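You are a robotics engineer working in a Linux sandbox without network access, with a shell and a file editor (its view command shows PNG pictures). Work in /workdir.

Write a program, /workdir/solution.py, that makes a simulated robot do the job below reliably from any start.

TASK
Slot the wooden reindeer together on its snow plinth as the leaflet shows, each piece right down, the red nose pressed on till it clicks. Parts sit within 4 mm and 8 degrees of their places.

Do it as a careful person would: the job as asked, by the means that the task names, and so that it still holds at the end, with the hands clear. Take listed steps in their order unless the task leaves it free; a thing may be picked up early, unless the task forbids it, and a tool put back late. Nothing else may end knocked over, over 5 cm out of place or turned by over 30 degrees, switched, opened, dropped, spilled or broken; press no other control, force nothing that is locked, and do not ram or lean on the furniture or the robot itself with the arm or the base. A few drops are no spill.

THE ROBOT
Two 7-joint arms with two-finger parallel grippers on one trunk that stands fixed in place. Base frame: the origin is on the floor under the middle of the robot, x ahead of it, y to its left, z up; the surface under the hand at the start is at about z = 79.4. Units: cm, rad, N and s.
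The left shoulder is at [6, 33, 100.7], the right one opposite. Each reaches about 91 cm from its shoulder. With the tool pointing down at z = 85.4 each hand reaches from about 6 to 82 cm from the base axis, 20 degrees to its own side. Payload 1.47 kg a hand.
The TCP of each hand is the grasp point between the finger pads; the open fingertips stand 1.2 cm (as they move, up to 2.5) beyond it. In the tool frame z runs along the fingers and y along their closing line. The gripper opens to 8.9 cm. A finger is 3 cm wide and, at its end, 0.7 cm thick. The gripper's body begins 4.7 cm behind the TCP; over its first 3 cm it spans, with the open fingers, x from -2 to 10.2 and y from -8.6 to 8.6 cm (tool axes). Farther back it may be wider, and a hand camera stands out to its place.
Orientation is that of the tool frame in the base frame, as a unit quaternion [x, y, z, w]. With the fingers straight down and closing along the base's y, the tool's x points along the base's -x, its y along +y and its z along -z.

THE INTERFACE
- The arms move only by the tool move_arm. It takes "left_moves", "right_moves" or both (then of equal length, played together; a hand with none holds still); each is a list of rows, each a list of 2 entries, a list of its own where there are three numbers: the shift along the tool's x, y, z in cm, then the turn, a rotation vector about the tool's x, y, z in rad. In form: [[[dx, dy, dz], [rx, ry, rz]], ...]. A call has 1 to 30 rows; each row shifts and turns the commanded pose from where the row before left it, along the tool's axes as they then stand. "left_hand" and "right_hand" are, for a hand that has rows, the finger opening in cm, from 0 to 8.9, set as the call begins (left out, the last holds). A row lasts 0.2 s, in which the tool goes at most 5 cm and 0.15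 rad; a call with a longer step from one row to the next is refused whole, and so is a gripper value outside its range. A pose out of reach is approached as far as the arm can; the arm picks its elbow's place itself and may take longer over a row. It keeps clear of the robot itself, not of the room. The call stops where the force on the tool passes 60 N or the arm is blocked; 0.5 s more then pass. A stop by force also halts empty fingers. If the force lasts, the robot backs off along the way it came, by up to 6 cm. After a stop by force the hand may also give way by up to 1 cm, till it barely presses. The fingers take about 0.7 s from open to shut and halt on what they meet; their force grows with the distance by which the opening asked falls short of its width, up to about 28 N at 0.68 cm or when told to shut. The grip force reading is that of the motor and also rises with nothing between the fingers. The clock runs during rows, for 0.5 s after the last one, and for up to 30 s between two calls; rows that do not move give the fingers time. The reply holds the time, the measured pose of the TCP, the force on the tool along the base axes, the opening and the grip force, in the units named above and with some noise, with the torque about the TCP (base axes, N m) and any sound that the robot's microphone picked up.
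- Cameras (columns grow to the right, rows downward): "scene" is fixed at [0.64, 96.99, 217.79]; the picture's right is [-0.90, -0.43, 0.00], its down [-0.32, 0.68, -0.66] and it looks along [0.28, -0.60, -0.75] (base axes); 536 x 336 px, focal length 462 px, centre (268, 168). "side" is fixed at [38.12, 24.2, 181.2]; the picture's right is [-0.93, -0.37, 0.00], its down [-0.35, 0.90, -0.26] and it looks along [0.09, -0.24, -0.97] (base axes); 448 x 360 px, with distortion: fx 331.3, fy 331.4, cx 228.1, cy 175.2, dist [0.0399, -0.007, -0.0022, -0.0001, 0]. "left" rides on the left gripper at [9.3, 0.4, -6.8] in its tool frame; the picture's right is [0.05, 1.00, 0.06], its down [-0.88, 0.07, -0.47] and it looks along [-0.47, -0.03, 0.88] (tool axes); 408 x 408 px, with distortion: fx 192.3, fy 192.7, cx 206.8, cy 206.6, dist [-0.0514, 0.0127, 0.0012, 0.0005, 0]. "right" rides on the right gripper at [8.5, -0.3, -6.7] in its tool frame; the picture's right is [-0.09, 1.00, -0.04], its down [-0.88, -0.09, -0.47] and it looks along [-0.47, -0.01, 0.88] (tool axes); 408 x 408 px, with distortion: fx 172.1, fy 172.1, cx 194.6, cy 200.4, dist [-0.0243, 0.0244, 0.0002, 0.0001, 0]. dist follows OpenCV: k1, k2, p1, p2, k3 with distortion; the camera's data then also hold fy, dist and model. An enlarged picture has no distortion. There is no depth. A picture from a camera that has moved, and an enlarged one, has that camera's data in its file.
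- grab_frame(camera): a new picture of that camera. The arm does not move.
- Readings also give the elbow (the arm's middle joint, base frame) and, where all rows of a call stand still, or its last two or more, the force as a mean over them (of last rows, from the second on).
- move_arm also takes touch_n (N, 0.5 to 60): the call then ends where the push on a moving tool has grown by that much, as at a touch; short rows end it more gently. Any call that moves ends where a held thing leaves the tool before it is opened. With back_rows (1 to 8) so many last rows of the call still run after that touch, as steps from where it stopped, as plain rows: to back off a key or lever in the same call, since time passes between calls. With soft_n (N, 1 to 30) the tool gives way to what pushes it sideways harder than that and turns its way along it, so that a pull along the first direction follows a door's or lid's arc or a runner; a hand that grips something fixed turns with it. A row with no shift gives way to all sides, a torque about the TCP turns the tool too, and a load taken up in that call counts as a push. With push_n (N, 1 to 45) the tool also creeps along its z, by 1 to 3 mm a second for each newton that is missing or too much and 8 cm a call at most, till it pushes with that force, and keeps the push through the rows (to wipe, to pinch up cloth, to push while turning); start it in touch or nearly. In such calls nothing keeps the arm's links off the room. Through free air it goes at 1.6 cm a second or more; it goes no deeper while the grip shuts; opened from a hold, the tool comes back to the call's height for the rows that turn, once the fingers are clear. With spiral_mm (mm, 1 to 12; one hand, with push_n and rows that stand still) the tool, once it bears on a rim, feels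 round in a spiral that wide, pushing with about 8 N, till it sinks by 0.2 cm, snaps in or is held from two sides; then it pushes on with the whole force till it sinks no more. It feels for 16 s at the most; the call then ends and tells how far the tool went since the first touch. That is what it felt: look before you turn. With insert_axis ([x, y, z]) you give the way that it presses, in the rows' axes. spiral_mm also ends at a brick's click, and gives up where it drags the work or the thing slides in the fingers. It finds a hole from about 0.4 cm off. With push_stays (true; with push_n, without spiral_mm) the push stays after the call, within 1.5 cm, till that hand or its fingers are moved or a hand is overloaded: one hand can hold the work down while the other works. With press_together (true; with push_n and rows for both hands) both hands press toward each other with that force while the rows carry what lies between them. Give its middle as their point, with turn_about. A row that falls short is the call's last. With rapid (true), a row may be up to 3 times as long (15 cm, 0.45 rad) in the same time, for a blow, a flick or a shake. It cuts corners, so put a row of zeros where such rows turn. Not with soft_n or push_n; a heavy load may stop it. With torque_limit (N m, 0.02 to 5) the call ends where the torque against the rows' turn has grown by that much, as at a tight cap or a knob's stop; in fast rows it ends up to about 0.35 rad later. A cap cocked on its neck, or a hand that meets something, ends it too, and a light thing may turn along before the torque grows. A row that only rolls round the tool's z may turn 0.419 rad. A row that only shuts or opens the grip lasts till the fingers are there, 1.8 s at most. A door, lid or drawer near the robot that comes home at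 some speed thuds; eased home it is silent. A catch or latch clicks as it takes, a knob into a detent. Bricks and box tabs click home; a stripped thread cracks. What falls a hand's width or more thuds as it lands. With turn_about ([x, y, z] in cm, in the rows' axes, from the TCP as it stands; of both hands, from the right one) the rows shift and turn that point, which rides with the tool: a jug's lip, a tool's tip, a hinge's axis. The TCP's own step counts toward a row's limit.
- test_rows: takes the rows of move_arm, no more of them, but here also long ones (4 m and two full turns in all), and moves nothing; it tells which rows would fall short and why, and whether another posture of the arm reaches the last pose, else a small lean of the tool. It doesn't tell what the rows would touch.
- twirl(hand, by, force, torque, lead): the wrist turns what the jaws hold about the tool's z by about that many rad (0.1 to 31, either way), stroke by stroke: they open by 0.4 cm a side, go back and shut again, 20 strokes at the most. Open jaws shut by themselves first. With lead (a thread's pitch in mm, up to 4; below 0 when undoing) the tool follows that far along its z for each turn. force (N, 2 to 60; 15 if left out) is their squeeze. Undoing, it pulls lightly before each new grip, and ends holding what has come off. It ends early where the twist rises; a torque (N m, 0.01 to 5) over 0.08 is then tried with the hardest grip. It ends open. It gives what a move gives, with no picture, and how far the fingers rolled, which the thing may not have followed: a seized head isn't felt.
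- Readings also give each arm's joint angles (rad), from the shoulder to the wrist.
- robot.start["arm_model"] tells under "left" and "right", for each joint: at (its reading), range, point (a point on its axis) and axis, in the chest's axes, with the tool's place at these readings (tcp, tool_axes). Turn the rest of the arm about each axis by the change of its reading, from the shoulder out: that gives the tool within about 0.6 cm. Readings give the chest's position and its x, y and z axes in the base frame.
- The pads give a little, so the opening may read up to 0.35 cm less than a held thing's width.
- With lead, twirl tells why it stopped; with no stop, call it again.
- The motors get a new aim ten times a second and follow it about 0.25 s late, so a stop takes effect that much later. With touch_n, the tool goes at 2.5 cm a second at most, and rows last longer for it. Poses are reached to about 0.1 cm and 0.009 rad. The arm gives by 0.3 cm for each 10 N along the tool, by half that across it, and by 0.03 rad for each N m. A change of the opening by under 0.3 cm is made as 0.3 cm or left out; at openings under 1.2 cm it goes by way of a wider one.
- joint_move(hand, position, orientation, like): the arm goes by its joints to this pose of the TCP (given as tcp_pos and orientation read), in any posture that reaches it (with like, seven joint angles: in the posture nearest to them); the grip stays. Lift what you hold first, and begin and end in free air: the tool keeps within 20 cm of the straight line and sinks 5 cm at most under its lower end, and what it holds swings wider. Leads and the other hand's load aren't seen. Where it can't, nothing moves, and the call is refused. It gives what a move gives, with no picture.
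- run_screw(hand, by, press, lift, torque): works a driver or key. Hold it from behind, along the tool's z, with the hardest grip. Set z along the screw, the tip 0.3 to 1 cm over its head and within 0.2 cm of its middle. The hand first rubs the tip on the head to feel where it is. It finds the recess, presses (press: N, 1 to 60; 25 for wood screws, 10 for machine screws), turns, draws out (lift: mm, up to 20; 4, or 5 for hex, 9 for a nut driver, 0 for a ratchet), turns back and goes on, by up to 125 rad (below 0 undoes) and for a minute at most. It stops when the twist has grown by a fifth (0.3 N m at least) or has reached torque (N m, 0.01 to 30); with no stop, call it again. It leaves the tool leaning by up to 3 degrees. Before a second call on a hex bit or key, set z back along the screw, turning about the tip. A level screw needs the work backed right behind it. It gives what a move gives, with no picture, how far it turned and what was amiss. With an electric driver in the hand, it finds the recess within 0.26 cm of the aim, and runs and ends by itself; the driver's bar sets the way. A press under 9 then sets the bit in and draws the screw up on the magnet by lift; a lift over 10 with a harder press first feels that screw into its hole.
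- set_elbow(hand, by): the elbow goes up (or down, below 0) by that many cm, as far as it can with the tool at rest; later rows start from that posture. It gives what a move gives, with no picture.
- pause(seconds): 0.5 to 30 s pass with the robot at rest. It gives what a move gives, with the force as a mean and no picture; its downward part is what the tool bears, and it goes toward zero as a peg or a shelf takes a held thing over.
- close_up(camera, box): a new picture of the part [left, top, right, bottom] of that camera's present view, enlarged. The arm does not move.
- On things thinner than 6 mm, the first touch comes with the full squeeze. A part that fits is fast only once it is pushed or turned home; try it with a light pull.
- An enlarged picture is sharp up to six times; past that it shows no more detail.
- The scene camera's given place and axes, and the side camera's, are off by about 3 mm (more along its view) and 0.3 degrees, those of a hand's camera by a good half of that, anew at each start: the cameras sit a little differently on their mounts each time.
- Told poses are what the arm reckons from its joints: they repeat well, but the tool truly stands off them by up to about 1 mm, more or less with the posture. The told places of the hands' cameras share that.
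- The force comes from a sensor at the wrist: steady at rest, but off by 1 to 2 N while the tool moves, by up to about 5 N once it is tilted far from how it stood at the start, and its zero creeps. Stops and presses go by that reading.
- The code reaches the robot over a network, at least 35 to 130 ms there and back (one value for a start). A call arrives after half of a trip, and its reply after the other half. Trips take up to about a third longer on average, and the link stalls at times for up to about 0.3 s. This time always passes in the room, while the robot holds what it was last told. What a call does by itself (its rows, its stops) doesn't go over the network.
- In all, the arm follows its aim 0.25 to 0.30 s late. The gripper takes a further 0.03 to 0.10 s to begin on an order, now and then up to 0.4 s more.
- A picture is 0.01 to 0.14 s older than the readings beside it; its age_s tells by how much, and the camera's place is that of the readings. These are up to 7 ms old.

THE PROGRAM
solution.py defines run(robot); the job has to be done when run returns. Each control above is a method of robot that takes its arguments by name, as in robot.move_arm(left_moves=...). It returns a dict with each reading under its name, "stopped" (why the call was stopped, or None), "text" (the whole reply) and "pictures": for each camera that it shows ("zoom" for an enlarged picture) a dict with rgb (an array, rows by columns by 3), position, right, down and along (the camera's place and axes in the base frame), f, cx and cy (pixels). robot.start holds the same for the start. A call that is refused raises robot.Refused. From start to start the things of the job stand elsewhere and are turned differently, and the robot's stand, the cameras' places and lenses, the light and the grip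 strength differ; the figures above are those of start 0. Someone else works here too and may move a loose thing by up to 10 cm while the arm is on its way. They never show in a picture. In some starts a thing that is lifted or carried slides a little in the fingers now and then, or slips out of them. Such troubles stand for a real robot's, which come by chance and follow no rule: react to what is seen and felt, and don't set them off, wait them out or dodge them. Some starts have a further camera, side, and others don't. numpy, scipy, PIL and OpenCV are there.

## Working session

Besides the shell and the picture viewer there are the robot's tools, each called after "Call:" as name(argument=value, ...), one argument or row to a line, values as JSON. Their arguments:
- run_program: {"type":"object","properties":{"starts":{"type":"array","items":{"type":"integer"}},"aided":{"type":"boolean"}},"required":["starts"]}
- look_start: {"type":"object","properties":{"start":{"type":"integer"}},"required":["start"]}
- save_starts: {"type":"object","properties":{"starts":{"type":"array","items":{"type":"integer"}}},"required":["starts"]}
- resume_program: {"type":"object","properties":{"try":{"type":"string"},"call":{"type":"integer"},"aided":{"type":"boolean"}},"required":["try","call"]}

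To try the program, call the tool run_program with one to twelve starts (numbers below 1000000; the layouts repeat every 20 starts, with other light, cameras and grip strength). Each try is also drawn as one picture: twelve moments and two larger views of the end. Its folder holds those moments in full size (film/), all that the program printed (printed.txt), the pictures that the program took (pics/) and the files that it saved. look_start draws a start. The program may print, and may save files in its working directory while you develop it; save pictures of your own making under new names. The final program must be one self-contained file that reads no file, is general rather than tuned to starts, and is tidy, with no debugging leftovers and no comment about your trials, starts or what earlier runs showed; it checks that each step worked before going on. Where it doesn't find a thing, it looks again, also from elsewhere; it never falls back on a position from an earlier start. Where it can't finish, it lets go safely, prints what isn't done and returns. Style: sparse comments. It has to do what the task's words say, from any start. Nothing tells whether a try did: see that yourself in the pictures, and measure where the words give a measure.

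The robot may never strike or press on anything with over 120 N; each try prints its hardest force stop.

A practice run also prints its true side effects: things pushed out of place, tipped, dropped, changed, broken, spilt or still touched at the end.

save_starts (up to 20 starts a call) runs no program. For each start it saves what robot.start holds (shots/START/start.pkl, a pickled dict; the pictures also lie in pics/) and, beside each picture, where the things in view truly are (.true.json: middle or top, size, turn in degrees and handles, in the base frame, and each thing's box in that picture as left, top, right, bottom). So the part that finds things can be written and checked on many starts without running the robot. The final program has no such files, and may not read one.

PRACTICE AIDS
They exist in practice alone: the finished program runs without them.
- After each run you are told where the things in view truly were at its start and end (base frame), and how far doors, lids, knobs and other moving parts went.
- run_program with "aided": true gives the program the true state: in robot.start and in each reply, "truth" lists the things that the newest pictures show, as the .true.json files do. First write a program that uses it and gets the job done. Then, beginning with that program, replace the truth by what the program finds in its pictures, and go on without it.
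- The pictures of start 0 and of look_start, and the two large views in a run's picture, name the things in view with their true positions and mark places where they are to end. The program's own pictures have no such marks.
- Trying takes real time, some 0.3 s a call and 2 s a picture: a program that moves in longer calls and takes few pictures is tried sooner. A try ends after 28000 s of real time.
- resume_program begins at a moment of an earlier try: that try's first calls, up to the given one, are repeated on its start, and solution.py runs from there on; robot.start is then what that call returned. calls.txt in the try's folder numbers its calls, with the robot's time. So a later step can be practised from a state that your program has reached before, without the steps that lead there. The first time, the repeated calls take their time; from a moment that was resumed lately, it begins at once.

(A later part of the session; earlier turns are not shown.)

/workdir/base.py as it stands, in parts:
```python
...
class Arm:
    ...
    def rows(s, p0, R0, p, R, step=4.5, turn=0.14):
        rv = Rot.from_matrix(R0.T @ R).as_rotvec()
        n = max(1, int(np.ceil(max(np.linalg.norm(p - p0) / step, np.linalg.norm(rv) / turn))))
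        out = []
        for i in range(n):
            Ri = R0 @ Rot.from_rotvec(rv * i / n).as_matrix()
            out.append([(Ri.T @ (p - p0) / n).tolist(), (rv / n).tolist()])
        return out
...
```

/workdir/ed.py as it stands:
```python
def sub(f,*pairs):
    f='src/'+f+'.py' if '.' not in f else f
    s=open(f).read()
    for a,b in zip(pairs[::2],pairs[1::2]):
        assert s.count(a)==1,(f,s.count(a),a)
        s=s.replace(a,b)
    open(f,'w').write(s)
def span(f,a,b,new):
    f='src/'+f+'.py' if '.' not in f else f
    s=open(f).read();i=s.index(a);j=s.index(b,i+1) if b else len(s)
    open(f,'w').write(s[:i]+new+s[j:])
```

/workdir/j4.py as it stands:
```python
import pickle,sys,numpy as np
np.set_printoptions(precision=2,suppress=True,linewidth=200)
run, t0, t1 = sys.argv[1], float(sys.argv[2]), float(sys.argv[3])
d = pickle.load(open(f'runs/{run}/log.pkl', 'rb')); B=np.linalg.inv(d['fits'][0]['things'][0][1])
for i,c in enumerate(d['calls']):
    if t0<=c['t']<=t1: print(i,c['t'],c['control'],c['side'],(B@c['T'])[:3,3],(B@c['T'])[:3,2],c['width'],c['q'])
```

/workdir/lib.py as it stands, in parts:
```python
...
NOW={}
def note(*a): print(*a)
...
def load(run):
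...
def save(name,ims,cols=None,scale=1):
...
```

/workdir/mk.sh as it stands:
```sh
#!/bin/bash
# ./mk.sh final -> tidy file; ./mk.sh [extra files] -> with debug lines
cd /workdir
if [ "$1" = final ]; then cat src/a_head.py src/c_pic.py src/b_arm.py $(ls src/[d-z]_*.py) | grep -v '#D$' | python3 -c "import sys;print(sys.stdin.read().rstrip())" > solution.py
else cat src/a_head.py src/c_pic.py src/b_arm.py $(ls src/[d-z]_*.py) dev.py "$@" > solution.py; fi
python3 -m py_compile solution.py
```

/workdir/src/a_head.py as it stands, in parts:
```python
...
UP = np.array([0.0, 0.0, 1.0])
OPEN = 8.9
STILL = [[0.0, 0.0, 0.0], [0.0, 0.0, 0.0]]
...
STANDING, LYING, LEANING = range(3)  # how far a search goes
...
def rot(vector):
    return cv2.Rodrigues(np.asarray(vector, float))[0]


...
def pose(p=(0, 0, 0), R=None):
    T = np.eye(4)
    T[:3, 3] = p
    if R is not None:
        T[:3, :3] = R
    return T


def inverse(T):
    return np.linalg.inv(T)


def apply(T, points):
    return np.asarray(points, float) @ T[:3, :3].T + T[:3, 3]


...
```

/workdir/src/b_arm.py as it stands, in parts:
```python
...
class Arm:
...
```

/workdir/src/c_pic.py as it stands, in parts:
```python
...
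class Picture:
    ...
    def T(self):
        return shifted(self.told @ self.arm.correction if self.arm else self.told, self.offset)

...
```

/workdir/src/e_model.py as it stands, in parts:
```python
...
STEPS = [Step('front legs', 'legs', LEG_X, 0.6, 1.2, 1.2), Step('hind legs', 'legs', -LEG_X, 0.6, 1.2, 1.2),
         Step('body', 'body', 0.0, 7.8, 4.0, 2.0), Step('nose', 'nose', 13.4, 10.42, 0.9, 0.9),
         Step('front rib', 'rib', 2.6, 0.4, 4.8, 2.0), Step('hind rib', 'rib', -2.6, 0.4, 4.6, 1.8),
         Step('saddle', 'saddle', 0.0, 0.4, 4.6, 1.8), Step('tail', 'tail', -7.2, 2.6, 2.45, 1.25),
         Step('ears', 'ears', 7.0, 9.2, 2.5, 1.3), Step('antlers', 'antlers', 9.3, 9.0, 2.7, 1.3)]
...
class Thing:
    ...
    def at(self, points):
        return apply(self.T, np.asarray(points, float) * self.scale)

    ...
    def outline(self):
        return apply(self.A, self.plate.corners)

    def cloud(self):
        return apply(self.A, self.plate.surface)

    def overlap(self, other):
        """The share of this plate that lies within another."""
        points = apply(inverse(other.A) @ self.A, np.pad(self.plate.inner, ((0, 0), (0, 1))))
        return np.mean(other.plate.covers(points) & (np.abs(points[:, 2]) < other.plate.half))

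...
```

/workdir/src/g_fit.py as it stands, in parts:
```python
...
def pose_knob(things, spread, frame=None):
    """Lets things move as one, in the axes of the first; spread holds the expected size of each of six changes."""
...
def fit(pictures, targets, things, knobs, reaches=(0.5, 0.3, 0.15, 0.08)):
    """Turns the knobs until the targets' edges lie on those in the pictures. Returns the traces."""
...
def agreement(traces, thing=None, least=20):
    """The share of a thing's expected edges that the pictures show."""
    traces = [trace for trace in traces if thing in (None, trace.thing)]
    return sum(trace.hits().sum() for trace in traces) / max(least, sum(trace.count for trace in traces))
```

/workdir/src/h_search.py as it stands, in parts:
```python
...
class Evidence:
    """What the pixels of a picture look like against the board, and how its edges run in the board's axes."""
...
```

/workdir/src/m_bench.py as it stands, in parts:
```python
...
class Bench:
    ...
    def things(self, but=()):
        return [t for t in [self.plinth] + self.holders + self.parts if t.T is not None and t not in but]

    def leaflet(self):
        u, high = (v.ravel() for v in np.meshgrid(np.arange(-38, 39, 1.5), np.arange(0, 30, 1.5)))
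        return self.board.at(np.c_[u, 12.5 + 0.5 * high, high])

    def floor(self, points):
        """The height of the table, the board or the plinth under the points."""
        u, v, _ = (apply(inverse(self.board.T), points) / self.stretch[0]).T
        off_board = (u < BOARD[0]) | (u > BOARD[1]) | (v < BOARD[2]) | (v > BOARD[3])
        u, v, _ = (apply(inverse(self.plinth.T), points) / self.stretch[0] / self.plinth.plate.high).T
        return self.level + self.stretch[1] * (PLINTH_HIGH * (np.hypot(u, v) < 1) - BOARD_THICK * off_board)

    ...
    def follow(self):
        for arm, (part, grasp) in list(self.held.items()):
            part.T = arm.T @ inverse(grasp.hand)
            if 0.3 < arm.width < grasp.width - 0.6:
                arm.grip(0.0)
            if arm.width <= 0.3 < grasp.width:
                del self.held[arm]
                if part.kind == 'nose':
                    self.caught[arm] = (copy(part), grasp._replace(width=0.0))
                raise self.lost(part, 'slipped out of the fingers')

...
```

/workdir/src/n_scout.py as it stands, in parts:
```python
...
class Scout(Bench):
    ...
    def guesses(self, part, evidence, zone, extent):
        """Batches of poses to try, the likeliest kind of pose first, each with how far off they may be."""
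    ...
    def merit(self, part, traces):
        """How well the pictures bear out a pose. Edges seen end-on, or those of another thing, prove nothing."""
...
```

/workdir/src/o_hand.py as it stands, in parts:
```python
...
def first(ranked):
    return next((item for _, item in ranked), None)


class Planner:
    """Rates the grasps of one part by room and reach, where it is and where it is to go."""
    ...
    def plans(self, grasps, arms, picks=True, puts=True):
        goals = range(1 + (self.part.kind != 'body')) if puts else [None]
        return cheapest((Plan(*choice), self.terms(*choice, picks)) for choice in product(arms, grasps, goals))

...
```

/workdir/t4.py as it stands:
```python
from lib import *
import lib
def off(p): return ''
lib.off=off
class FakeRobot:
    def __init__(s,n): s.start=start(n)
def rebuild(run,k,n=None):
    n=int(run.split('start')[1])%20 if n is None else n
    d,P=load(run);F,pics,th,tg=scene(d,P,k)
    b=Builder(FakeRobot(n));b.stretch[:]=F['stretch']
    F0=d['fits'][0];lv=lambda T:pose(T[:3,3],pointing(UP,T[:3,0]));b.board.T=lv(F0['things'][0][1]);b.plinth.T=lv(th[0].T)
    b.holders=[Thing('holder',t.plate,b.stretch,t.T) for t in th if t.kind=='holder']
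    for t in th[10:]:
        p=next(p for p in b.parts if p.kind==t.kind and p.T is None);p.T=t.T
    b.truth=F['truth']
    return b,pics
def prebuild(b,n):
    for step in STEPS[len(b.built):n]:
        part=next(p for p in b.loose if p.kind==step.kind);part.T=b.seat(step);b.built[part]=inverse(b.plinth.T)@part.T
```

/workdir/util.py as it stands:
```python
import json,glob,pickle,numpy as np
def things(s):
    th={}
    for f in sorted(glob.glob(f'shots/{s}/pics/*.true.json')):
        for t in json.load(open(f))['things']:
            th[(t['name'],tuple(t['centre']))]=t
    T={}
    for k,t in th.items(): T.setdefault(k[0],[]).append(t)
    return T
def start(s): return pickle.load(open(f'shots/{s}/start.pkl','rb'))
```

```bash
cd /workdir; cat > e6.py <<'EOF'
from ed import *
sub('m_bench','''        u, high = (v.ravel() for v in np.meshgrid(np.arange(-38, 39, 1.5), np.arange(0, 30, 1.5)))
        return self.board.at(np.c_[u, 12.5 + 0.5 * high, high])
''','''        """Points on the leaflet at its nearest: it leans back from behind the board and any part that lies there."""
        seen = np.vstack([self.plinth.outline()] + [part.outline() for part in self.parts if part.T is not None])
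        x, y, z = (apply(inverse(self.board.T), seen) / self.board.scale).T[..., None]
        u, high = np.meshgrid(np.arange(-38, 39, 1.5), np.arange(0, 30, 1.5))
        foot = (y + 0.5 - 0.6 * z - 0.3 * np.abs(u[0] - x)).max(0, initial=12.5)
        return self.board.at(np.dstack([u, foot + 0.5 * high, high]).reshape(-1, 3))
''')
EOF
python3 e6.py; cat t6.py; grep -h "LOST.*slipped" runs/04*/notes.txt | awk '{$1="";print}' | sed 's/slipped out of the fingers//;s/LOST//' | tr '\n' ';' | cut -c1-1800
```

```text
from t4 import *
import lib
L=[]
lib.note=lambda *a:L.append(a)
rng=np.random.default_rng(int(sys.argv[2]) if len(sys.argv)>2 else 0)
b,pics=rebuild(sys.argv[1],0)
for p in b.parts: p.T=None
b.identify(pics[-6:-3],ZONES[0],False);b.identify(pics[-3:],ZONES[1],False)
for i,step in enumerate(STEPS):
    prebuild(b,i)
    if i in(0,3,5): continue
    part=next(p for p in b.loose if p.kind==step.kind);home=apply(inverse(b.board.T),part.middle)
    for k in range(3):
        while True:
            s=rng.random();at=home*s+rng.normal(size=3)*5;at[2]=.3*b.stretch[0]
            part.T=b.board.T@pose(at,rot(UP*rng.random()*6.3)@rot([np.pi/2*rng.choice([-1,1]),0,0]))@pose([0,0,-part.plate.high[1]/2])
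            o=b.obstacles([part]);o=o[o[:,2]>b.level+.1]
            if np.ptp(b.floor(part.cloud()))==0 and b.floor(part.cloud())[0]==b.level and cdist(part.cloud()[:,:2],o[o[:,2]<b.level+3,:2]).min()>.3: break
        t=time.time();pl=Planner(b,part,lambda g:b.seats(step,g));d=pl.direct();L.clear();p=pl.passing()
        print(step.kind,at[:2].round(),len(pl.grasps),d is not None,round(time.time()-t,1),np.round(L[-1][1:],2) if L else None,p and (p[0].arm.side,round(p[0].grasp.width,1),round((part.T@p[0].grasp.hand)[2,2],2),p[1].grasp.hand[:3,2],round(p[2][2,3]-b.level)),flush=True)
  nose  [ 12.64 -11.29 23.11];  saddle  [-16.94 -10.43 20.08];  rib  [-11.6 -1.01 20.45];  rib  [-12.57 -2.24 23.23];  rib  [-9.42 -0.56 17.89];  rib  [-17.6 -5.12 24.24];  rib  [ -8.82 -13.25 11.02];  antlers  [26.63 -5.16 16.26];  legs  [-7. 2.89 21.77];  tail  [ 10.39 -10.37 22.37];  rib  [-20.02 -4.13 26.77];  antlers  [20.42 -3.44 29.95];
```

```bash
cd /workdir; export OMP_NUM_THREADS=1 OPENBLAS_NUM_THREADS=1; ls -d runs/049*; cat > t17.py <<'EOF'
from t4 import *
import lib
lib.note=lambda *a:None
rng=np.random.default_rng(0)
d,P=load(sys.argv[1]);k=[f['tag'] for f in d['fits']].index('survey')
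b,pics=rebuild(sys.argv[1],k)
for i,step in enumerate(STEPS):
    prebuild(b,i)
    if i in(0,3,5): continue
    part=next(p for p in b.loose if p.kind==step.kind);home=apply(inverse(b.board.T),part.middle);res=[]
    for k in range(8):
        while True:
            at=np.array([home[0]+rng.normal()*7,rng.uniform(12,20),.3*b.stretch[0]-.9*b.stretch[1]])
            part.T=b.board.T@pose(at,rot(UP*rng.random()*6.3)@rot([np.pi/2*rng.choice([-1,1]),0,0]))@pose([0,0,-part.plate.high[1]/2])
            if np.ptp(b.floor(part.cloud()))==0 and apply(inverse(b.board.T),part.outline())[:,1].max()<(27 if step.kind=='body' else 22): break
        pl=Planner(b,part,None);res.append('%d,%d:%s'%(*at[:2],'ok' if first(pl.plans(pl.grasps,b.arms,puts=False)) else 'NO'))
    print(step.kind,*res,flush=True)
EOF
python3 t17.py 049_start212
cat > x_drop.py <<'EOF'

_play = Arm.play
DROP = dict(rng=None, n=0)
def play(self, rows, opening=None, **options):
    b = NOW['b']
    if DROP['rng'] is None: DROP['rng'] = np.random.default_rng(int(self.lens['rgb'].sum()))
    if self in b.held and len(b.held) == 1 and opening is None and not options and DROP['n'] < 4:
        for i, row in enumerate(rows):
            if np.linalg.norm(row[0]) > 0.6 and DROP['rng'].random() < 0.016:
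                if i: _play(self, rows[:i])
                DROP['n'] += 1; note('DROP', b.held[self][0].kind)
                _play(self, rows[i:i + 2], min(self.width + 0.5, OPEN))
                return _play(self, [STILL] * 2, 0.0)
    return _play(self, rows, opening, **options)
Arm.play = play
EOF
./mk.sh x_drop.py
```

```text
runs/049_start210
runs/049_start211
runs/049_start212
runs/049_start213
runs/049_start214
runs/049_start215
runs/049_start217
runs/049_start220
runs/049_start225
runs/049_start229
runs/049_start237
runs/049_start249
legs -23,17:ok -9,16:ok -10,18:ok -24,15:ok -12,16:ok -22,14:ok -20,16:ok -21,17:ok
body 25,18:ok 22,15:ok 46,17:ok 13,18:ok 43,18:ok 15,18:ok 31,18:ok 32,16:ok
rib -33,19:ok -41,16:ok -28,17:ok -22,13:ok -41,17:ok -28,17:ok -17,18:ok -20,14:ok
saddle -10,15:ok -31,17:ok -30,14:ok -16,18:ok -30,18:ok -31,13:ok -22,15:ok -27,16:ok
tail 25,18:ok 18,14:ok 12,13:ok 23,17:ok 27,17:ok 32,16:ok 25,17:ok 25,15:ok
ears 35,14:ok 29,19:ok 35,17:ok 23,12:ok 35,13:ok 24,15:ok 12,16:ok 40,17:ok
antlers 34,17:ok 13,15:ok 25,16:ok 21,16:ok 16,15:ok 14,16:ok 14,15:ok 18,16:ok
```

```bash
cd /workdir; ./mk.sh x_drop.py; tail -3 solution.py
```

```text
                return _play(self, [STILL] * 2, 0.0)
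    return _play(self, rows, opening, **options)
Arm.play = play
```

Call:
run_program(
  starts=[400,402,404,407,408,412,415,418],
  aided=true,
)

```text
start 400: the program ran to its end; ended at 1315 s after 792 calls; force stops 0; side effects: none; picture: runs/058_start400/film.png
truly, at the start (base frame, cm): pair of legs middle [70.1, 26.9, 86.0], turned 29.0 degrees; pair of legs middle [68.8, 15.8, 86.0], turned 82.0 degrees; reindeer rib middle [58.4, 29.6, 83.1], turned -115.0 degrees; reindeer rib middle [58.9, 17.2, 83.1], turned 82.0 degrees; red saddle middle [49.9, 24.9, 83.4], turned 82.0 degrees; white tail middle [44.3, -18.9, 83.0], turned 92.0 degrees; pair of ears middle [40.6, -33.3, 82.0], turned 82.0 degrees; pair of antlers middle [51.4, -28.4, 85.0], turned 81.0 degrees; reindeer body middle [62.2, -30.3, 86.0], turned -98.0 degrees; red nose middle [43.0, -13.0, 81.1], turned -136.0 degrees; reindeer board middle [55.4, -3.5, 80.5], turned -98.0 degrees; snow plinth middle [60.2, -3.1, 81.1], turned -98.0 degrees
truly, at the end (base frame, cm): pair of legs middle [61.1, 2.3, 86.6], turned -8.0 degrees; pair of legs middle [59.6, -8.6, 86.6], turned -8.0 degrees; reindeer rib middle [60.7, -0.5, 91.7], turned -7.0 degrees; reindeer rib middle [60.0, -5.9, 91.7], turned -7.0 degrees; red saddle middle [60.3, -3.2, 92.0], turned -8.0 degrees; white tail middle [61.3, 4.3, 93.7], turned -8.0 degrees; pair of ears middle [59.4, -10.5, 99.3], turned 173.0 degrees; pair of antlers middle [59.0, -12.9, 102.0], turned -8.0 degrees; reindeer body middle [59.9, -6.2, 94.2], turned -97.0 degrees; red nose middle [58.5, -17.2, 99.6], turned -136.0 degrees; brass candle cup middle [61.3, -52.3, 81.8], turned -105.0 degrees
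Trying again: the rib slipped out of the fingers.
Trying again: the rib slipped out of the fingers.
Trying again: the rib slipped out of the fingers.
Trying again: the rib slipped out of the fingers.
Trying again: the rib slipped out of the fingers.
Trying again: the saddle slipped out of the fingers.
Trying again: the saddle slipped out of the fingers.
Trying again: the tail slipped out of the fingers.
The reindeer is built.

start 402: the program ran to its end; ended at 905 s after 595 calls; force stops 0; side effects: none; picture: runs/058_start402/film.png
truly, at the start (base frame, cm): pair of legs middle [72.4, 18.8, 74.2], turned 69.0 degrees; pair of legs middle [68.0, 9.9, 74.2], turned 154.0 degrees; reindeer rib middle [62.4, 22.6, 71.5], turned 75.0 degrees; reindeer rib middle [59.7, 12.1, 71.5], turned 75.0 degrees; red saddle middle [54.1, 19.0, 71.8], turned 80.0 degrees; white tail middle [42.2, -17.1, 71.4], turned 75.0 degrees; pair of ears middle [36.3, -29.3, 70.5], turned 75.0 degrees; pair of antlers middle [50.4, -26.0, 73.2], turned 77.0 degrees; reindeer body middle [57.8, -29.0, 74.2], turned -105.0 degrees; red nose middle [40.9, -7.3, 69.7], turned -27.0 degrees; snow plinth middle [58.8, -5.5, 69.7], turned -105.0 degrees; reindeer board middle [54.6, -5.3, 69.1], turned -105.0 degrees; reindeer leaflet middle [82.5, -3.1, 80.5], turned -104.0 degrees; brass candle cup middle [57.5, -53.4, 70.3], turned -126.0 degrees; brass candle cup middle [64.3, -55.7, 70.3], turned -95.0 degrees
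truly, at the end (base frame, cm): pair of legs middle [60.1, -1.0, 74.8], turned -15.0 degrees; pair of legs middle [57.7, -10.1, 74.8], turned 165.0 degrees; reindeer rib middle [59.4, -3.3, 79.4], turned -14.0 degrees; reindeer rib middle [58.3, -7.8, 79.4], turned 166.0 degrees; red saddle middle [58.9, -5.6, 79.7], turned -15.0 degrees; white tail middle [60.5, 0.8, 81.3], turned -14.0 degrees; pair of ears middle [57.2, -11.8, 86.4], turned -15.0 degrees; pair of antlers middle [56.7, -13.8, 89.0], turned 166.0 degrees; reindeer body middle [58.2, -8.1, 81.8], turned -104.0 degrees; red nose middle [55.8, -17.4, 86.7], turned -30.0 degrees; brass candle cup middle [57.5, -53.4, 70.3], turned -126.0 degrees; brass candle cup middle [53.4, -62.9, 70.3], turned -75.0 degrees; brass candle cup middle [64.3, -55.7, 70.3], turned -95.0 degrees
Trying again: the nose slipped out of the fingers.
Trying again: the rib slipped out of the fingers.
Trying again: the saddle slipped out of the fingers.
The reindeer is built.

start 404: the program ran to its end; ended at 896 s after 597 calls; force stops 0; side effects: none; picture: runs/058_start404/film.png
truly, at the start (base frame, cm): pair of legs middle [56.8, 28.6, 83.3], turned 136.0 degrees; pair of legs middle [55.8, 18.9, 83.3], turned 129.0 degrees; reindeer rib middle [45.7, 30.4, 80.5], turned 97.0 degrees; reindeer rib middle [44.9, 20.2, 80.5], turned 68.0 degrees; red saddle middle [38.4, 26.0, 80.8], turned 85.0 degrees; white tail middle [34.2, -13.3, 80.4], turned 85.0 degrees; pair of ears middle [33.1, -26.4, 79.4], turned 85.0 degrees; pair of antlers middle [42.5, -21.6, 82.3], turned 85.0 degrees; reindeer body middle [50.1, -23.6, 83.3], turned -93.0 degrees; red nose middle [37.7, -13.4,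 78.6], turned -32.0 degrees; reindeer board middle [44.8, 0.9, 78.0], turned -95.0 degrees; snow plinth middle [49.1, 1.5, 78.6], turned -95.0 degrees
truly, at the end (base frame, cm): pair of legs middle [49.7, 6.3, 83.9], turned 175.0 degrees; pair of legs middle [48.9, -3.4, 83.9], turned 175.0 degrees; reindeer rib middle [49.5, 3.9, 88.8], turned -5.0 degrees; reindeer rib middle [49.1, -1.0, 88.8], turned -5.0 degrees; red saddle middle [49.3, 1.4, 89.1], turned 175.0 degrees; white tail middle [49.8, 8.2, 90.7], turned 175.0 degrees; pair of ears middle [48.7, -5.2, 96.1], turned 175.0 degrees; pair of antlers middle [48.6, -7.3, 98.8], turned -5.0 degrees; reindeer body middle [49.1, -1.3, 91.2], turned -95.0 degrees; red nose middle [48.2, -11.2, 96.4], turned 43.0 degrees; brass candle cup middle [57.5, -47.7, 79.4], turned -61.0 degrees; brass candle cup middle [57.1, -54.6, 79.4], turned -51.0 degrees; brass candle cup middle [66.2, -50.6, 79.4], turned -55.0 degrees; brass candle cup middle [61.3, -59.5, 79.4], turned -77.0 degrees; beeswax candle middle [66.6, -56.9, 82.0], turned -83.0 degrees
Trying again: the rib slipped out of the fingers.
Trying again: the rib slipped out of the fingers.
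Trying again: the saddle slipped out of the fingers.
The reindeer is built.

start 407: the program ran to its end; ended at 898 s after 640 calls; force stops 0; side effects: none; picture: runs/058_start407/film.png
truly, at the start (base frame, cm): pair of legs middle [62.1, 24.4, 74.0], turned -154.0 degrees; pair of legs middle [60.5, 14.5, 74.0], turned 1.0 degrees; reindeer rib middle [53.7, 27.4, 71.2], turned 80.0 degrees; reindeer rib middle [51.6, 16.1, 71.2], turned 80.0 degrees; red saddle middle [41.9, 24.3, 71.4], turned 65.0 degrees; white tail middle [37.2, -13.6, 71.1], turned 100.0 degrees; pair of ears middle [30.9, -29.6, 70.1], turned 92.0 degrees; pair of antlers middle [43.1, -25.0, 73.0], turned 80.0 degrees; reindeer body middle [50.5, -26.4, 74.0], turned -102.0 degrees; red nose middle [34.9, -10.7, 69.2], turned -165.0 degrees; snow plinth middle [52.1, -2.4, 69.2], turned -100.0 degrees; reindeer board middle [47.7, -2.5, 68.6], turned -100.0 degrees; reindeer leaflet middle [78.0, -3.4, 80.2], turned -101.0 degrees
truly, at the end (base frame, cm): pair of legs middle [53.1, 2.5, 74.6], turned 170.0 degrees; pair of legs middle [51.3, -7.3, 74.6], turned -10.0 degrees; reindeer rib middle [52.6, 0.0, 79.5], turned 169.0 degrees; reindeer rib middle [51.8, -4.9, 79.5], turned -10.0 degrees; red saddle middle [52.2, -2.4, 79.8], turned -10.0 degrees; white tail middle [53.4, 4.3, 81.4], turned 169.0 degrees; pair of ears middle [51.0, -9.1, 86.9], turned 169.0 degrees; pair of antlers middle [50.6, -11.2, 89.6], turned 170.0 degrees; reindeer body middle [51.7, -5.2, 82.0], turned -100.0 degrees; red nose middle [49.9, -15.1, 87.2], turned 177.0 degrees; brass candle cup middle [49.2, -55.0, 69.8], turned -87.0 degrees; brass candle cup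 middle [54.9, -61.2, 69.8], turned -122.0 degrees; brass candle cup middle [60.4, -57.2, 69.8], turned -127.0 degrees
Trying again: the nose slipped out of the fingers.
Trying again: the tail slipped out of the fingers.
The reindeer is built.

start 408: the program ran to its end; ended at 962 s after 601 calls; force stops 0; side effects: none; picture: runs/058_start408/film.png
truly, at the start (base frame, cm): pair of legs middle [67.0, 29.2, 90.4], turned -158.0 degrees; pair of legs middle [66.4, 15.2, 90.4], turned -36.0 degrees; reindeer rib middle [54.3, 27.9, 87.4], turned 95.0 degrees; reindeer rib middle [56.8, 15.2, 87.4], turned 90.0 degrees; red saddle middle [47.2, 21.4, 87.7], turned 90.0 degrees; white tail middle [45.9, -21.1, 87.3], turned 90.0 degrees; pair of ears middle [43.9, -37.0, 86.2], turned 90.0 degrees; pair of antlers middle [55.4, -29.3, 89.3], turned 90.0 degrees; reindeer body middle [66.0, -29.8, 90.4], turned -90.0 degrees; red nose middle [43.0, -7.0, 85.3], turned 129.0 degrees; reindeer board middle [56.1, -5.0, 84.7], turned -90.0 degrees; snow plinth middle [60.7, -4.0, 85.3], turned -90.0 degrees
truly, at the end (base frame, cm): pair of legs middle [60.8, 1.0, 91.0], turned 180.0 degrees; pair of legs middle [60.8, -9.5, 91.0], turned 0.0 degrees; reindeer rib middle [60.8, -1.6, 96.4], turned 0.0 degrees; reindeer rib middle [60.8, -6.9, 96.4], turned 180.0 degrees; red saddle middle [60.8, -4.2, 96.7], turned -1.0 degrees; white tail middle [60.8, 3.1, 98.4], turned 0.0 degrees; pair of ears middle [60.8, -11.4, 104.2], turned 0.0 degrees; pair of antlers middle [60.8, -13.8, 107.1], turned 0.0 degrees; reindeer body middle [60.8, -7.2, 99.0], turned -90.0 degrees; red nose middle [60.8, -17.9, 104.6], turned 129.0 degrees
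Trying again: the nose has been moved.
Trying again: the rib is not in its place.
Trying again: the rib slipped out of the fingers.
The reindeer is built.

start 412: the program ran to its end; ended at 1009 s after 641 calls; force stops 0; side effects: none; picture: runs/058_start412/film.png
truly, at the start (base frame, cm): pair of legs middle [58.2, 13.1, 86.5], turned -167.0 degrees; pair of legs middle [57.2, 3.6, 86.5], turned 21.0 degrees; reindeer rib middle [49.4, 16.1, 83.5], turned 81.0 degrees; reindeer rib middle [45.0, 4.8, 83.5], turned 75.0 degrees; red saddle middle [37.0, 11.4, 83.8], turned 71.0 degrees; white tail middle [29.0, -30.3, 83.4], turned 86.0 degrees; pair of ears middle [31.0, -42.9, 82.4], turned 76.0 degrees; pair of antlers middle [37.2, -38.8, 85.4], turned 91.0 degrees; reindeer body middle [50.0, -41.6, 86.4], turned -99.0 degrees; red nose middle [26.3, -33.7, 81.5], turned -22.0 degrees; reindeer board middle [43.9, -15.7, 80.9], turned -99.0 degrees; snow plinth middle [48.5, -15.5, 81.5], turned -99.0 degrees
truly, at the end (base frame, cm): pair of legs middle [49.3, -10.2, 87.0], turned 171.0 degrees; pair of legs middle [47.7, -20.6, 87.0], turned -9.0 degrees; reindeer rib middle [48.9, -12.8, 92.2], turned 171.0 degrees; reindeer rib middle [48.1, -18.0, 92.2], turned 171.0 degrees; red saddle middle [48.5, -15.5, 92.5], turned -9.0 degrees; white tail middle [49.6, -8.2, 94.2], turned 171.0 degrees; pair of ears middle [47.4, -22.5, 99.8], turned -9.0 degrees; pair of antlers middle [47.1, -24.8, 102.6], turned 171.0 degrees; reindeer body middle [48.1, -18.4, 94.7], turned -99.0 degrees; red nose middle [46.4, -28.9, 100.1], turned -67.0 degrees; reindeer board middle [43.9, -15.8, 80.9], turned -99.0 degrees;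 snow plinth middle [48.6, -15.4, 81.5], turned -99.0 degrees
Trying again: the legs slipped out of the fingers.
Trying again: the legs slipped out of the fingers.
Trying again: the legs slipped out of the fingers.
Trying again: the body slipped out of the fingers.
Trying again: the rib slipped out of the fingers.
The reindeer is built.

start 415: the program ran to its end; ended at 453 s after 204 calls; force stops 0; side effects: none; picture: runs/058_start415/film.png
truly, at the start (base frame, cm): pair of legs middle [64.1, 28.7, 82.1], turned -167.0 degrees; pair of legs middle [63.2, 15.7, 82.1], turned -91.0 degrees; reindeer rib middle [51.5, 27.7, 79.1], turned 79.0 degrees; reindeer rib middle [52.1, 15.6, 79.1], turned 86.0 degrees; red saddle middle [45.9, 21.6, 79.4], turned 90.0 degrees; white tail middle [42.5, -19.7, 79.0], turned 89.0 degrees; pair of ears middle [40.6, -33.1, 78.0], turned 86.0 degrees; pair of antlers middle [50.3, -28.7, 81.0], turned 86.0 degrees; reindeer body middle [60.6, -27.7, 82.1], turned -92.0 degrees; red nose middle [48.5, -18.4, 77.1], turned -163.0 degrees; reindeer board middle [52.8, -4.0, 76.5], turned -91.0 degrees; snow plinth middle [57.3, -3.1, 77.1], turned -91.0 degrees
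truly, at the end (base frame, cm): pair of legs middle [93.5, 30.3, 75.7], turned -82.0 degrees; pair of legs middle [57.2, -8.3, 82.7], turned -1.0 degrees; reindeer rib middle [51.5, 27.7, 79.1], turned 79.0 degrees; reindeer rib middle [52.1, 15.6, 79.1], turned 86.0 degrees; red saddle middle [45.9, 21.6, 79.4], turned 90.0 degrees; white tail middle [42.5, -19.7, 79.0], turned 89.0 degrees; pair of ears middle [40.6, -33.1, 78.0], turned 86.0 degrees; pair of antlers middle [50.3, -28.7, 81.0], turned 86.0 degrees; reindeer body middle [60.6, -27.7, 82.1], turned -92.0 degrees; red nose middle [48.5, -18.4, 77.1], turned -163.0 degrees; brass candle cup middle [64.8, -58.3, 77.9], turned -73.0 degrees
Trying again: the legs slipped out of the fingers.
Not done: hind legs, body, nose, front rib, hind rib, saddle, tail, ears, antlers (the legs was not found).

start 418: the program ran to its end; ended at 722 s after 316 calls; force stops 0; side effects: none; picture: runs/058_start418/film.png
truly, at the start (base frame, cm): pair of legs middle [68.7, 22.8, 76.8], turned 1.0 degrees; pair of legs middle [65.6, 11.3, 76.8], turned -175.0 degrees; reindeer rib middle [61.2, 23.3, 74.0], turned 77.0 degrees; reindeer rib middle [57.1, 12.4, 74.0], turned 77.0 degrees; red saddle middle [49.8, 19.9, 74.3], turned 77.0 degrees; white tail middle [39.9, -18.2, 73.9], turned 77.0 degrees; pair of ears middle [36.9, -31.0, 73.0], turned 77.0 degrees; pair of antlers middle [46.8, -27.5, 75.8], turned 77.0 degrees; reindeer body middle [56.3, -30.1, 76.8], turned -103.0 degrees; red nose middle [43.2, -11.3, 72.2], turned 76.0 degrees; reindeer board middle [52.4, -5.7, 71.6], turned -103.0 degrees; snow plinth middle [56.7, -5.8, 72.2], turned -103.0 degrees; reindeer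 leaflet middle [78.7, -16.6, 83.1], turned -100.0 degrees
truly, at the end (base frame, cm): pair of legs middle [57.0, -5.5, 73.3], turned -29.0 degrees; pair of legs middle [97.5, 3.2, 70.8], turned 80.0 degrees; reindeer rib middle [61.2, 23.3, 74.0], turned 77.0 degrees; reindeer rib middle [57.1, 12.4, 74.0], turned 77.0 degrees; red saddle middle [49.8, 19.9, 74.3], turned 77.0 degrees; white tail middle [39.9, -18.2, 73.9], turned 77.0 degrees; pair of ears middle [36.9, -31.0, 73.0], turned 77.0 degrees; pair of antlers middle [46.8, -27.5, 75.8], turned 77.0 degrees; reindeer body middle [56.3, -30.1, 76.8], turned -103.0 degrees; red nose middle [43.2, -11.3, 72.2], turned 76.0 degrees; brass candle cup middle [52.0, -55.7, 72.8], turned -126.0 degrees; brass candle cup middle [53.0, -62.7, 72.8], turned -101.0 degrees; brass candle cup middle [60.6, -56.2, 72.8], turned -77.0 degrees; beeswax candle middle [66.4, -54.1, 75.7], turned -150.0 degrees; reindeer board middle [52.4, -5.7, 71.6], turned -103.0 degrees
Trying again: the left hand did not get to where it was needed.
Trying again: the legs is not in its place.
Not done: front legs, hind legs, body, nose, front rib, hind rib, saddle, tail, ears, antlers (the legs was not found).
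```

```bash
cd /workdir; for s in 415 418; do echo == $s; grep -v "confirm\|view\|found\|search\| piece\|support" runs/058_start$s/notes.txt | cut -c1-210 | head -24; done; grep -c DROP runs/058*/notes.txt; grep -h "way out\|caught\|PLINTH" runs/058*/notes.txt
```

```text
== 415
  57.3 survey #2 [99.79 98.87] [('body', 0.93), ('legs', 0.94), ('legs', 0.95), ('antlers', 0.88), ('saddle', 0.86), ('rib', 0.91), ('rib', 0.93), ('ears', 0.9), ('tail', 0.94)] [array([-0.19, -0.21, -0.01]), a
  91.2 pick legs left faces 0.32 tip [0.   0.   8.11] [0. 1. 0.] [ 0.  0. -1.] z [-0.  0. -1.]
 103.6 grip 0.6 0.6 [0.1 0.2 0.7] [ 0.01  0.   -0.04]
 105.0 lift [ 0.6  0.1 -0.5]
 106.3 lift [ 0.5  0.2 -0.4]
 125.5    ! left move_arm [-0.3  0.   0.6] stopped in row 3 (left hand): touch
 125.5 down [0.09 1.22 0.  ] [ 0.05 -0.08  1.22 -0.23  0.12  0.01]
 133.6    ! left move_arm [ 0.  -0.1  0.8] stopped in row 7 (left hand): touch
 133.6 down [0.05 0.03 0.01] [ 0.   -0.05  0.03  0.23 -0.22 -0.03]
 136.9 SEATED front legs 0.03 0.03 0.24
 136.9 crowded right
 146.7 pick legs left faces 0.32 tip [0.   0.   8.11] [0. 1. 0.] [ 0.  0. -1.] z [-0.  0. -1.]
 154.3 grip 0.6 0.6 [0.  0.3 0.5] [-0.04  0.09 -0.03]
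 155.7 lift [ 0.  -0.1 -0.4]
 156.9 lift [-0.2 -0.3 -0.6]
 160.3    ! left move_arm [0.3 0.  0. ] heard: thud, thud | stopped in row 5 (left hand): the held thing left the tool; the commanded pose is now the measured one
 160.3 LOST legs slipped out of the fingers [-22.31   3.94  15.47]
 160.3 TROUBLE the legs slipped out of the fingers
 162.3 elbow left [-0.24  0.77  1.02  0.9  -0.65  1.74 -2.64] [-0.16  0.68  0.76  0.92 -0.45  1.68 -2.72]
 259.7 elbow right [-0.46  1.03  1.67  0.94 -1.17  1.94 -2.56] [-0.29  0.65  0.8   0.99 -0.45  1.65 -2.78]
 276.6 elbow left [-0.24  0.89  1.28  0.84 -0.88  1.83 -2.05] [-0.09  0.7   0.74  0.87 -0.45  1.69 -2.19]
 373.0 elbow right [-0.24  0.89  1.46  1.05 -0.85  1.87 -2.27] [-0.07  0.61  0.86  1.09 -0.4   1.69 -2.47]
 453.2 END cpu 220 s, 293 MB
== 418
  62.5 survey #2 [93.61 92.25] [('body', 0.93), ('legs', 0.95), ('legs', 0.95), ('antlers', 0.89), ('saddle', 0.9), ('rib', 0.93), ('rib', 0.93), ('ears', 0.89), ('tail', 0.9)] [array([ 0.09, -0.06,  0.15]), ar
  92.6 pick legs left faces 0.29 tip [0.   0.   7.33] [0. 1. 0.] [ 0.  0. -1.] z [ 0. -0. -1.]
 100.4 grip 0.58 0.56 [0.3 0.2 0.6] [ 0.05 -0.04  0.01]
 101.9 lift [ 0.1 -0.5 -0.2]
 103.1 lift [-0.4 -0.1 -0.4]
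 104.8 test left left hand would fall short: row 2 (row 2: joint 1 at its end (1 is at the shoulder); short by 6.7 cm and 0.087 rad; another posture of the arm reaches the last pose)
 111.4 test left left hand would fall short: row 2 (row 2: joint 1 at its end (1 is at the shoulder); short by 8.7 cm and 0.105 rad; another posture of the arm reaches the last pose)
 111.4 travel failed left [ 2.97 -0.75 -2.13  1.01 -0.64  1.6  -2.43] [ 0.35  0.82  0.64  1.15 -0.47  1.3  -2.43]
 111.4 TROUBLE the left hand did not get to where it was needed
 111.4 put down legs (array([0., 0., 1.]), array([ 0.,  0., -1.]))
 113.9 DROP legs
 114.9    ! left move_arm [0.6 0.7 0.3] heard: thud
 116.2 LOST legs slipped out of the fingers [-12.24  -1.82  23.43]
 224.9 elbow left [ 2.98 -0.91 -2.15  0.93 -0.59  1.51 -2.12] [-0.04  0.79  0.66  0.96 -0.32  1.44 -2.22]
 290.1 elbow left [ 2.82 -0.89 -2.11  1.03 -0.47  1.66 -2.14] [-0.19  0.75  0.69  1.06 -0.21  1.59 -2.27]
 394.2 pick legs left faces 0.29 tip [0.   0.   7.33] [ 0. -1.  0.] [ 0.  0. -1.] z [-0. -0. -1.]
 406.6 grip 0.58 0.56 [0.1 0.4 0.3] [ 0.05  0.09 -0.05]
 408.1 lift [ 0.1  0.  -0.3]
 409.3 lift [ 0.1  0.2 -0.7]
 416.7 DROP legs
 417.9    ! left move_arm [ 0.   0.4 -0.1] heard: thud
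 419.1 LOST legs slipped out of the fingers [ 4.86 -0.1  10.38]
 481.9 LOST legs is not in its place [ 4.87 -0.    6.  ]
 481.9 TROUBLE the legs is not in its place
runs/058_start400/notes.txt:4
runs/058_start402/notes.txt:4
runs/058_start404/notes.txt:4
runs/058_start407/notes.txt:3
runs/058_start408/notes.txt:3
runs/058_start412/notes.txt:4
runs/058_start415/notes.txt:0
runs/058_start418/notes.txt:2
```

View /workdir/runs/058_start418/film.png

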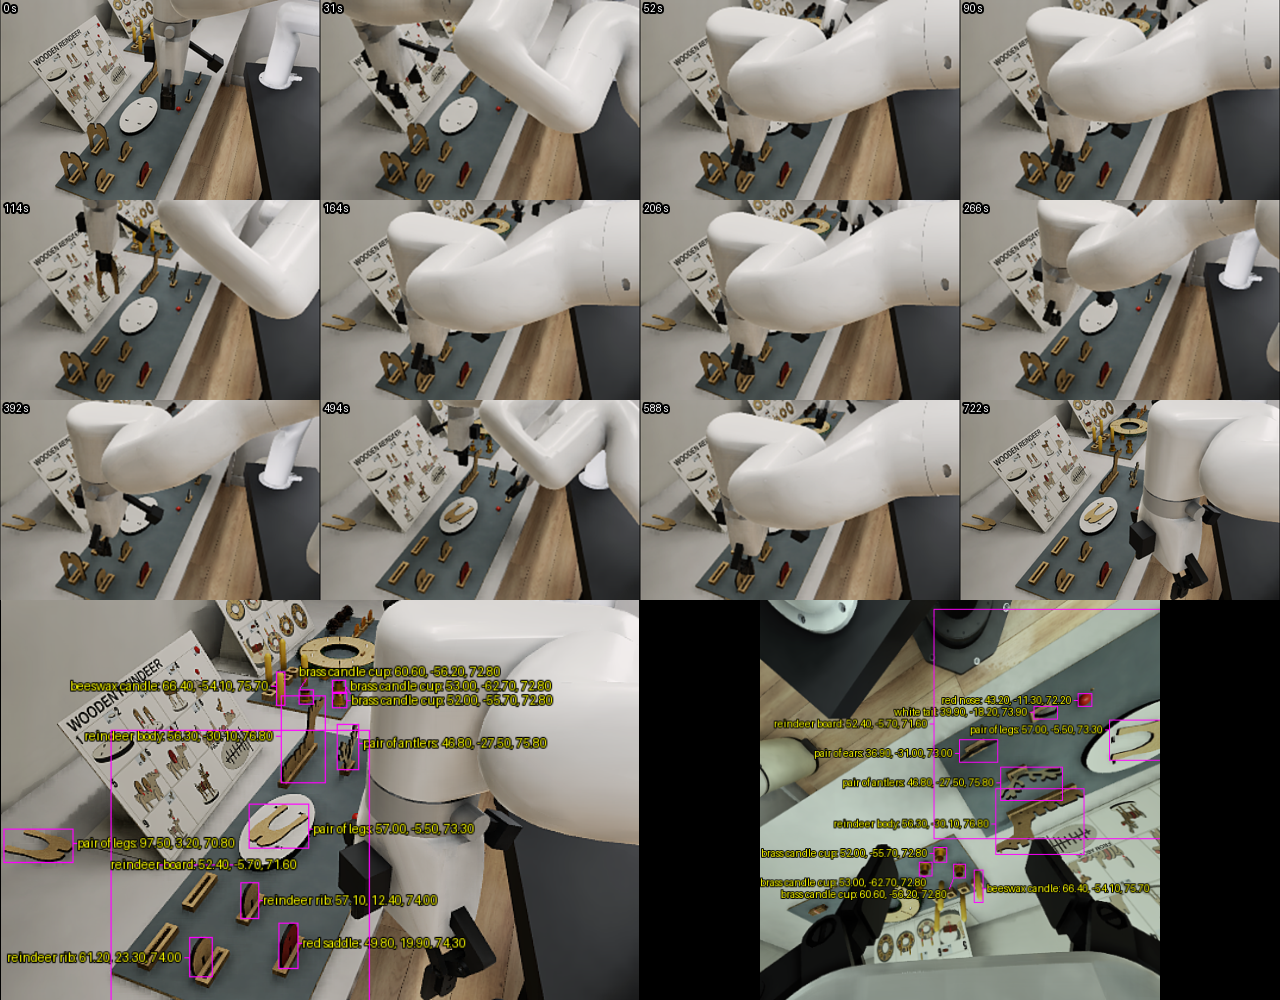

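```bash
cd /workdir; export OMP_NUM_THREADS=1 OPENBLAS_NUM_THREADS=1; awk '$1>=419 && $1<540' runs/058_start418/notes.txt | grep -v "view\|confirm [^lp]" | cut -c1-190; python3 j4.py 058_start418 0 112 | cut -c1-150 | awk 'NR<8 || $2>60'; cat t12.py | head -40
```

```text
 419.1 LOST legs slipped out of the fingers [ 4.86 -0.1  10.38]
 422.6   support #117 [(198, 0.95), (316, 0.91)] [array([ 0.02,  0.03,  0.  ,  0.  ,  0.  , -0.05])] [ 0.02 -0.06  0.02]
 422.6   piece legs #118 0.11 [-0. -0.  0.  0.  0.  0.] 0 [(122, 0.24), (300, 0.06)] ('true', array([-1.43, -5.05,  4.1 ]), 90)
 444.7   support #119 [(195, 0.98), (262, 0.93)] [array([ 0.01, -0.  ,  0.  ,  0.  ,  0.  , -0.06])] [ 0.02 -0.05  0.05]
 444.7   piece legs #120 0.1 [-0. -0.  0.  0.  0.  0.] 0 [(119, 0.25), (267, 0.04)] ('true', array([-1.43, -5.05,  4.1 ]), 90)
 461.5   support #121 [(195, 0.97), (316, 0.94)] [array([-0.01,  0.  ,  0.  ,  0.  ,  0.  ,  0.05])] [ 0.01 -0.06  0.01]
 461.5   piece legs #122 0.11 [-0. -0.  0.  0.  0.  0.] 0 [(113, 0.17), (312, 0.09)] ('true', array([-1.43, -5.05,  4.1 ]), 90)
 481.9   support #123 [(197, 0.96), (252, 0.96)] [array([ 0.01,  0.01,  0.  ,  0.  ,  0.  , -0.01])] [-0.01 -0.05  0.02]
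 481.9   piece legs #124 0.18 [-0. -0.  0.  0.  0.  0.] 0 [(120, 0.23), (154, 0.13)] ('true', array([-1.43, -5.05,  4.1 ]), 90)
 481.9 LOST legs is not in its place [ 4.87 -0.    6.  ]
 481.9 TROUBLE the legs is not in its place
 481.9 crowded right
 507.1 search legs [ -6.79  17.21 -12.    12.  ] #133 cpu 268 s, 288 MB
 530.2 search legs [-14  14 -22   8] #142 cpu 277 s, 288 MB
0 4.2 joint_move left [-22.87 -24.56  31.5 ] [ 0.    0.01 -1.  ] 8.89 [-1.74  0.77  2.36  2.29 -0.52  1.46 -2.31]
1 8.4 joint_move right [ 20.03 -14.48  31.51] [-0.  0. -1.] 8.89 [-1.74  0.76  2.36  2.29 -0.51  1.46 -2.31]
2 11.7 move_arm left [-3.17  0.06 17.87] [-0. -0. -1.] 8.89 [ 0.01  0.8   0.89  1.39 -0.63  1.25 -2.19]
3 15.4 move_arm left [-11.34  -1.18  18.96] [-0. -0. -1.] 8.89 [-0.06  0.56  0.69  1.6  -0.38  1.12 -1.08]
4 16.6 move_arm left [-11.29  -1.19  22.18] [-0. -0. -1.] 8.89 [-0.08  0.53  0.73  1.55 -0.37  1.2  -1.08]
5 21.5 joint_move left [-16.84  -8.88  22.09] [ 0.44  0.19 -0.88] 8.89 [-1.16  0.12  1.46  2.22  0.49  0.73  2.54]
6 23.0 move_arm left [-16.8   -8.86  18.07] [ 0.44  0.19 -0.88] 8.89 [-0.95  0.25  1.27  2.28  0.37  0.58  2.6 ]
19 62.5 move_arm right [ 24.92 -16.    24.75] [-0.06  0.11 -0.99] 8.89 [-1.76  1.18  2.29  2.61 -0.85  1.47 -2.54]
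20 92.6 move_arm right [ 16.08 -10.29  14.8 ] [-0.59  0.5  -0.63] 8.89 [-1.78  1.43  1.44  2.85 -2.23  0.65 -2.21]
21 95.4 move_arm left [-18.62   4.77  16.  ] [-0.  0. -1.] 2.02 [ 2.88 -0.87 -2.21  1.37 -0.7   1.25 -2.33]
22 99.0 move_arm left [-18.52   4.88   9.8 ] [-0.  0. -1.] 2.02 [ 2.9  -0.94 -2.27  1.41 -0.76  1.14 -2.31]
23 100.4 move_arm left [-18.54   4.87   9.84] [-0. -0. -1.] 0.58 [ 2.9  -0.95 -2.26  1.41 -0.76  1.14 -2.31]
24 101.9 move_arm left [-18.58   4.9   10.45] [ 0.  0. -1.] 0.58 [ 2.9  -0.94 -2.26  1.4  -0.75  1.15 -2.32]
25 103.1 move_arm left [-18.5    4.91  12.34] [ 0.  0. -1.] 0.58 [ 2.89 -0.92 -2.23  1.39 -0.74  1.19 -2.32]
26 104.8 move_arm left [-18.51   4.9   19.15] [ 0.  0. -1.] 0.58 [ 2.9  -0.84 -2.19  1.31 -0.68  1.32 -2.36]
27 106.5 move_arm left [-18.49   4.86  28.26] [-0. -0. -1.] 0.58 [ 2.97 -0.79 -2.17  1.09 -0.63  1.54 -2.42]
28 108.0 move_arm left [-18.5    4.92  33.8 ] [ 0.01  0.06 -1.  ] 0.58 [ 2.97 -0.75 -2.13  1.01 -0.63  1.6  -2.43]
29 111.4 move_arm right [ 34.04 -13.36  27.04] [ 0.  0. -1.] 8.89 [-1.99  1.11  2.28  2.46 -0.75  1.59 -1.78]
from t4 import *
def measures(b,part):
    c=part.cloud();d=b.floor(c)-c[:,2]
    return np.mean(d>0.3), np.mean(d>0.45), d.max(), max(part.overlap(h) for h in b.holders)
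rows=[]
b=Builder(FakeRobot(0))
for f in sorted(glob.glob('runs/0[34]*/log.pkl')):
    try: d=pickle.load(open(f,'rb'))
    except Exception as e: continue
    if not d['fits']: continue
    F0=d['fits'][0]
    if F0['tag']!='survey': continue
    for k,F in enumerate(d['fits']):
        if F['tag'] not in('search',): continue
        st=F['stretch'].copy();hs=iter(HOLDERS)
        th=[Thing(kind,holder(next(hs)[2]) if kind=='holder' else PL[kind],st,T.copy()) for kind,T,_ in F['things']]
        b.stretch[:]=st;b.board.T=F0['things'][0][1];b.plinth.T=th[0].T;b.holders=[t for t in th if t.kind=='holder']
        for t,x in zip(th,F['things']):
            if x[2] and t.kind not in('nose','holder','plinth'):
                m=measures(b,t)
                if m[0]>0.02 or m[3]>0.05: rows.append((f.split('/')[1],t.kind,*np.round(m,2)))
for r in sorted(set(rows)): print(*r)
s=pickle.load(open('v/s209.pkl','rb'));b.stretch[:]=s['stretch'];b.board.T=s['board'];b.plinth.T=s['plinth']
b.holders=[Thing('holder',holder(h[2]),b.stretch,T) for h,T in zip(HOLDERS,s['holders'])]
e=next(p for p in b.parts if p.kind=='ears');y,z=np.array([-0.001,0.774,0.633]),np.array([0.069,-0.631,0.773])
e.T=b.board.T@pose(R=pointing(z,np.cross(y,z)));e.T=shifted(e.T,apply(b.board.T,[21.487,6.473,0.736])-e.middle);print('false',measures(b,e))
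```

```bash
cd /workdir; export OMP_NUM_THREADS=1 OPENBLAS_NUM_THREADS=1; cat > t18.py <<'EOF'
from t4 import *
import lib
b,pics=rebuild('058_start418',133)
part=next(p for p in b.parts if p.kind=='legs' and p.T is None)
ev=[Evidence(p,b.board) for p in pics];zone=[-6.79,17.21,-12,12]
tr=[t for t in b.truth if t['name']=='pair of legs'];print(tr)
for poses,spread in b.guesses(part,ev,zone,LYING):
    print('batch',len(poses))
    for part.T in poses:
        m0=part.middle
        traces=fit(pics,[part],b.things(),[pose_knob([part],spread,pose(part.middle))],(spread[0],0.45,0.3,0.15,0.08))
        if agreement(traces)>0.4: print(m0,part.middle,part.T[2,:3],[round(agreement([t]),2) for t in traces],b.merit(part,traces),[round(part.overlap(o),2) for o in [b.board,b.plinth]])
save('v/a.png',[p.rgb for p in pics])
c=b.left.chain;print(c.range)
d,P=load('058_start418');print(d['calls'][28]['T'],b.level,c.shoulder)
EOF
python3 t18.py; python3 j4.py 058_start418 23 36 | cut -c1-150
```

```text
[{'name': 'pair of legs', 'centre': [57.0, -5.5, 73.3], 'size': [6.0, 0.6, 10.9], 'yaw': -29.0, 'tilt': 90, 'foot_top_z': [73.0, 73.6]}, {'name': 'pair of legs', 'centre': [97.5, 3.2, 70.8], 'size': [6.0, 0.6, 10.9], 'yaw': 80.0, 'tilt': 90, 'foot_top_z': [70.5, 71.1]}]
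batch 0
batch 0
batch 1
batch 0
batch 14
[ 37.638 -16.53   76.018] [ 37.486 -16.56   76.019] [ 0.103 -0.061  0.993] [np.float64(0.46), np.float64(0.25), np.float64(0.33)] 0.0 [np.float64(0.01), np.float64(0.0)]
[ 37.094 -16.66   78.509] [ 36.763 -16.692  78.525] [ 0.025 -0.064  0.998] [np.float64(0.2), np.float64(0.37)] 0.0 [np.float64(0.0), np.float64(0.0)]
[[-3.054  3.054]
 [-2.025  2.059]
 [-3.054  3.054]
 [-0.052  3.159]
 [-3.054  3.054]
 [-1.658  3.107]
 [-3.054  3.054]]
[[ -0.995  -0.081   0.057  65.68 ]
 [ -0.083   0.996  -0.022  11.09 ]
 [ -0.055  -0.026  -0.998 105.21 ]
 [  0.      0.      0.      1.   ]] 71.40550505322643 [  6.013  32.988 100.72 ]
6 23.0 move_arm left [-16.8   -8.86  18.07] [ 0.44  0.19 -0.88] 8.89 [-0.95  0.25  1.27  2.28  0.37  0.58  2.6 ]
7 24.2 move_arm left [-16.77  -8.86  22.16] [ 0.43  0.19 -0.88] 8.89 [-1.18  0.11  1.48  2.23  0.5   0.73  2.54]
8 30.9 joint_move left [-23.93   0.59  27.3 ] [ 0.07 -0.24 -0.97] 8.89 [-0.13  0.77  0.71  0.99 -0.35  1.74 -2.7 ]
9 32.3 move_arm left [-23.93   0.58  27.29] [ 0.07 -0.24 -0.97] 8.89 [-0.13  0.77  0.71  0.99 -0.35  1.74 -2.69]
10 34.8 move_arm left [-14.07 -12.07  24.53] [-0.09  0.09 -0.99] 8.89 [-0.36 -0.02  0.9   2.09 -0.12  1.   -2.53]
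```

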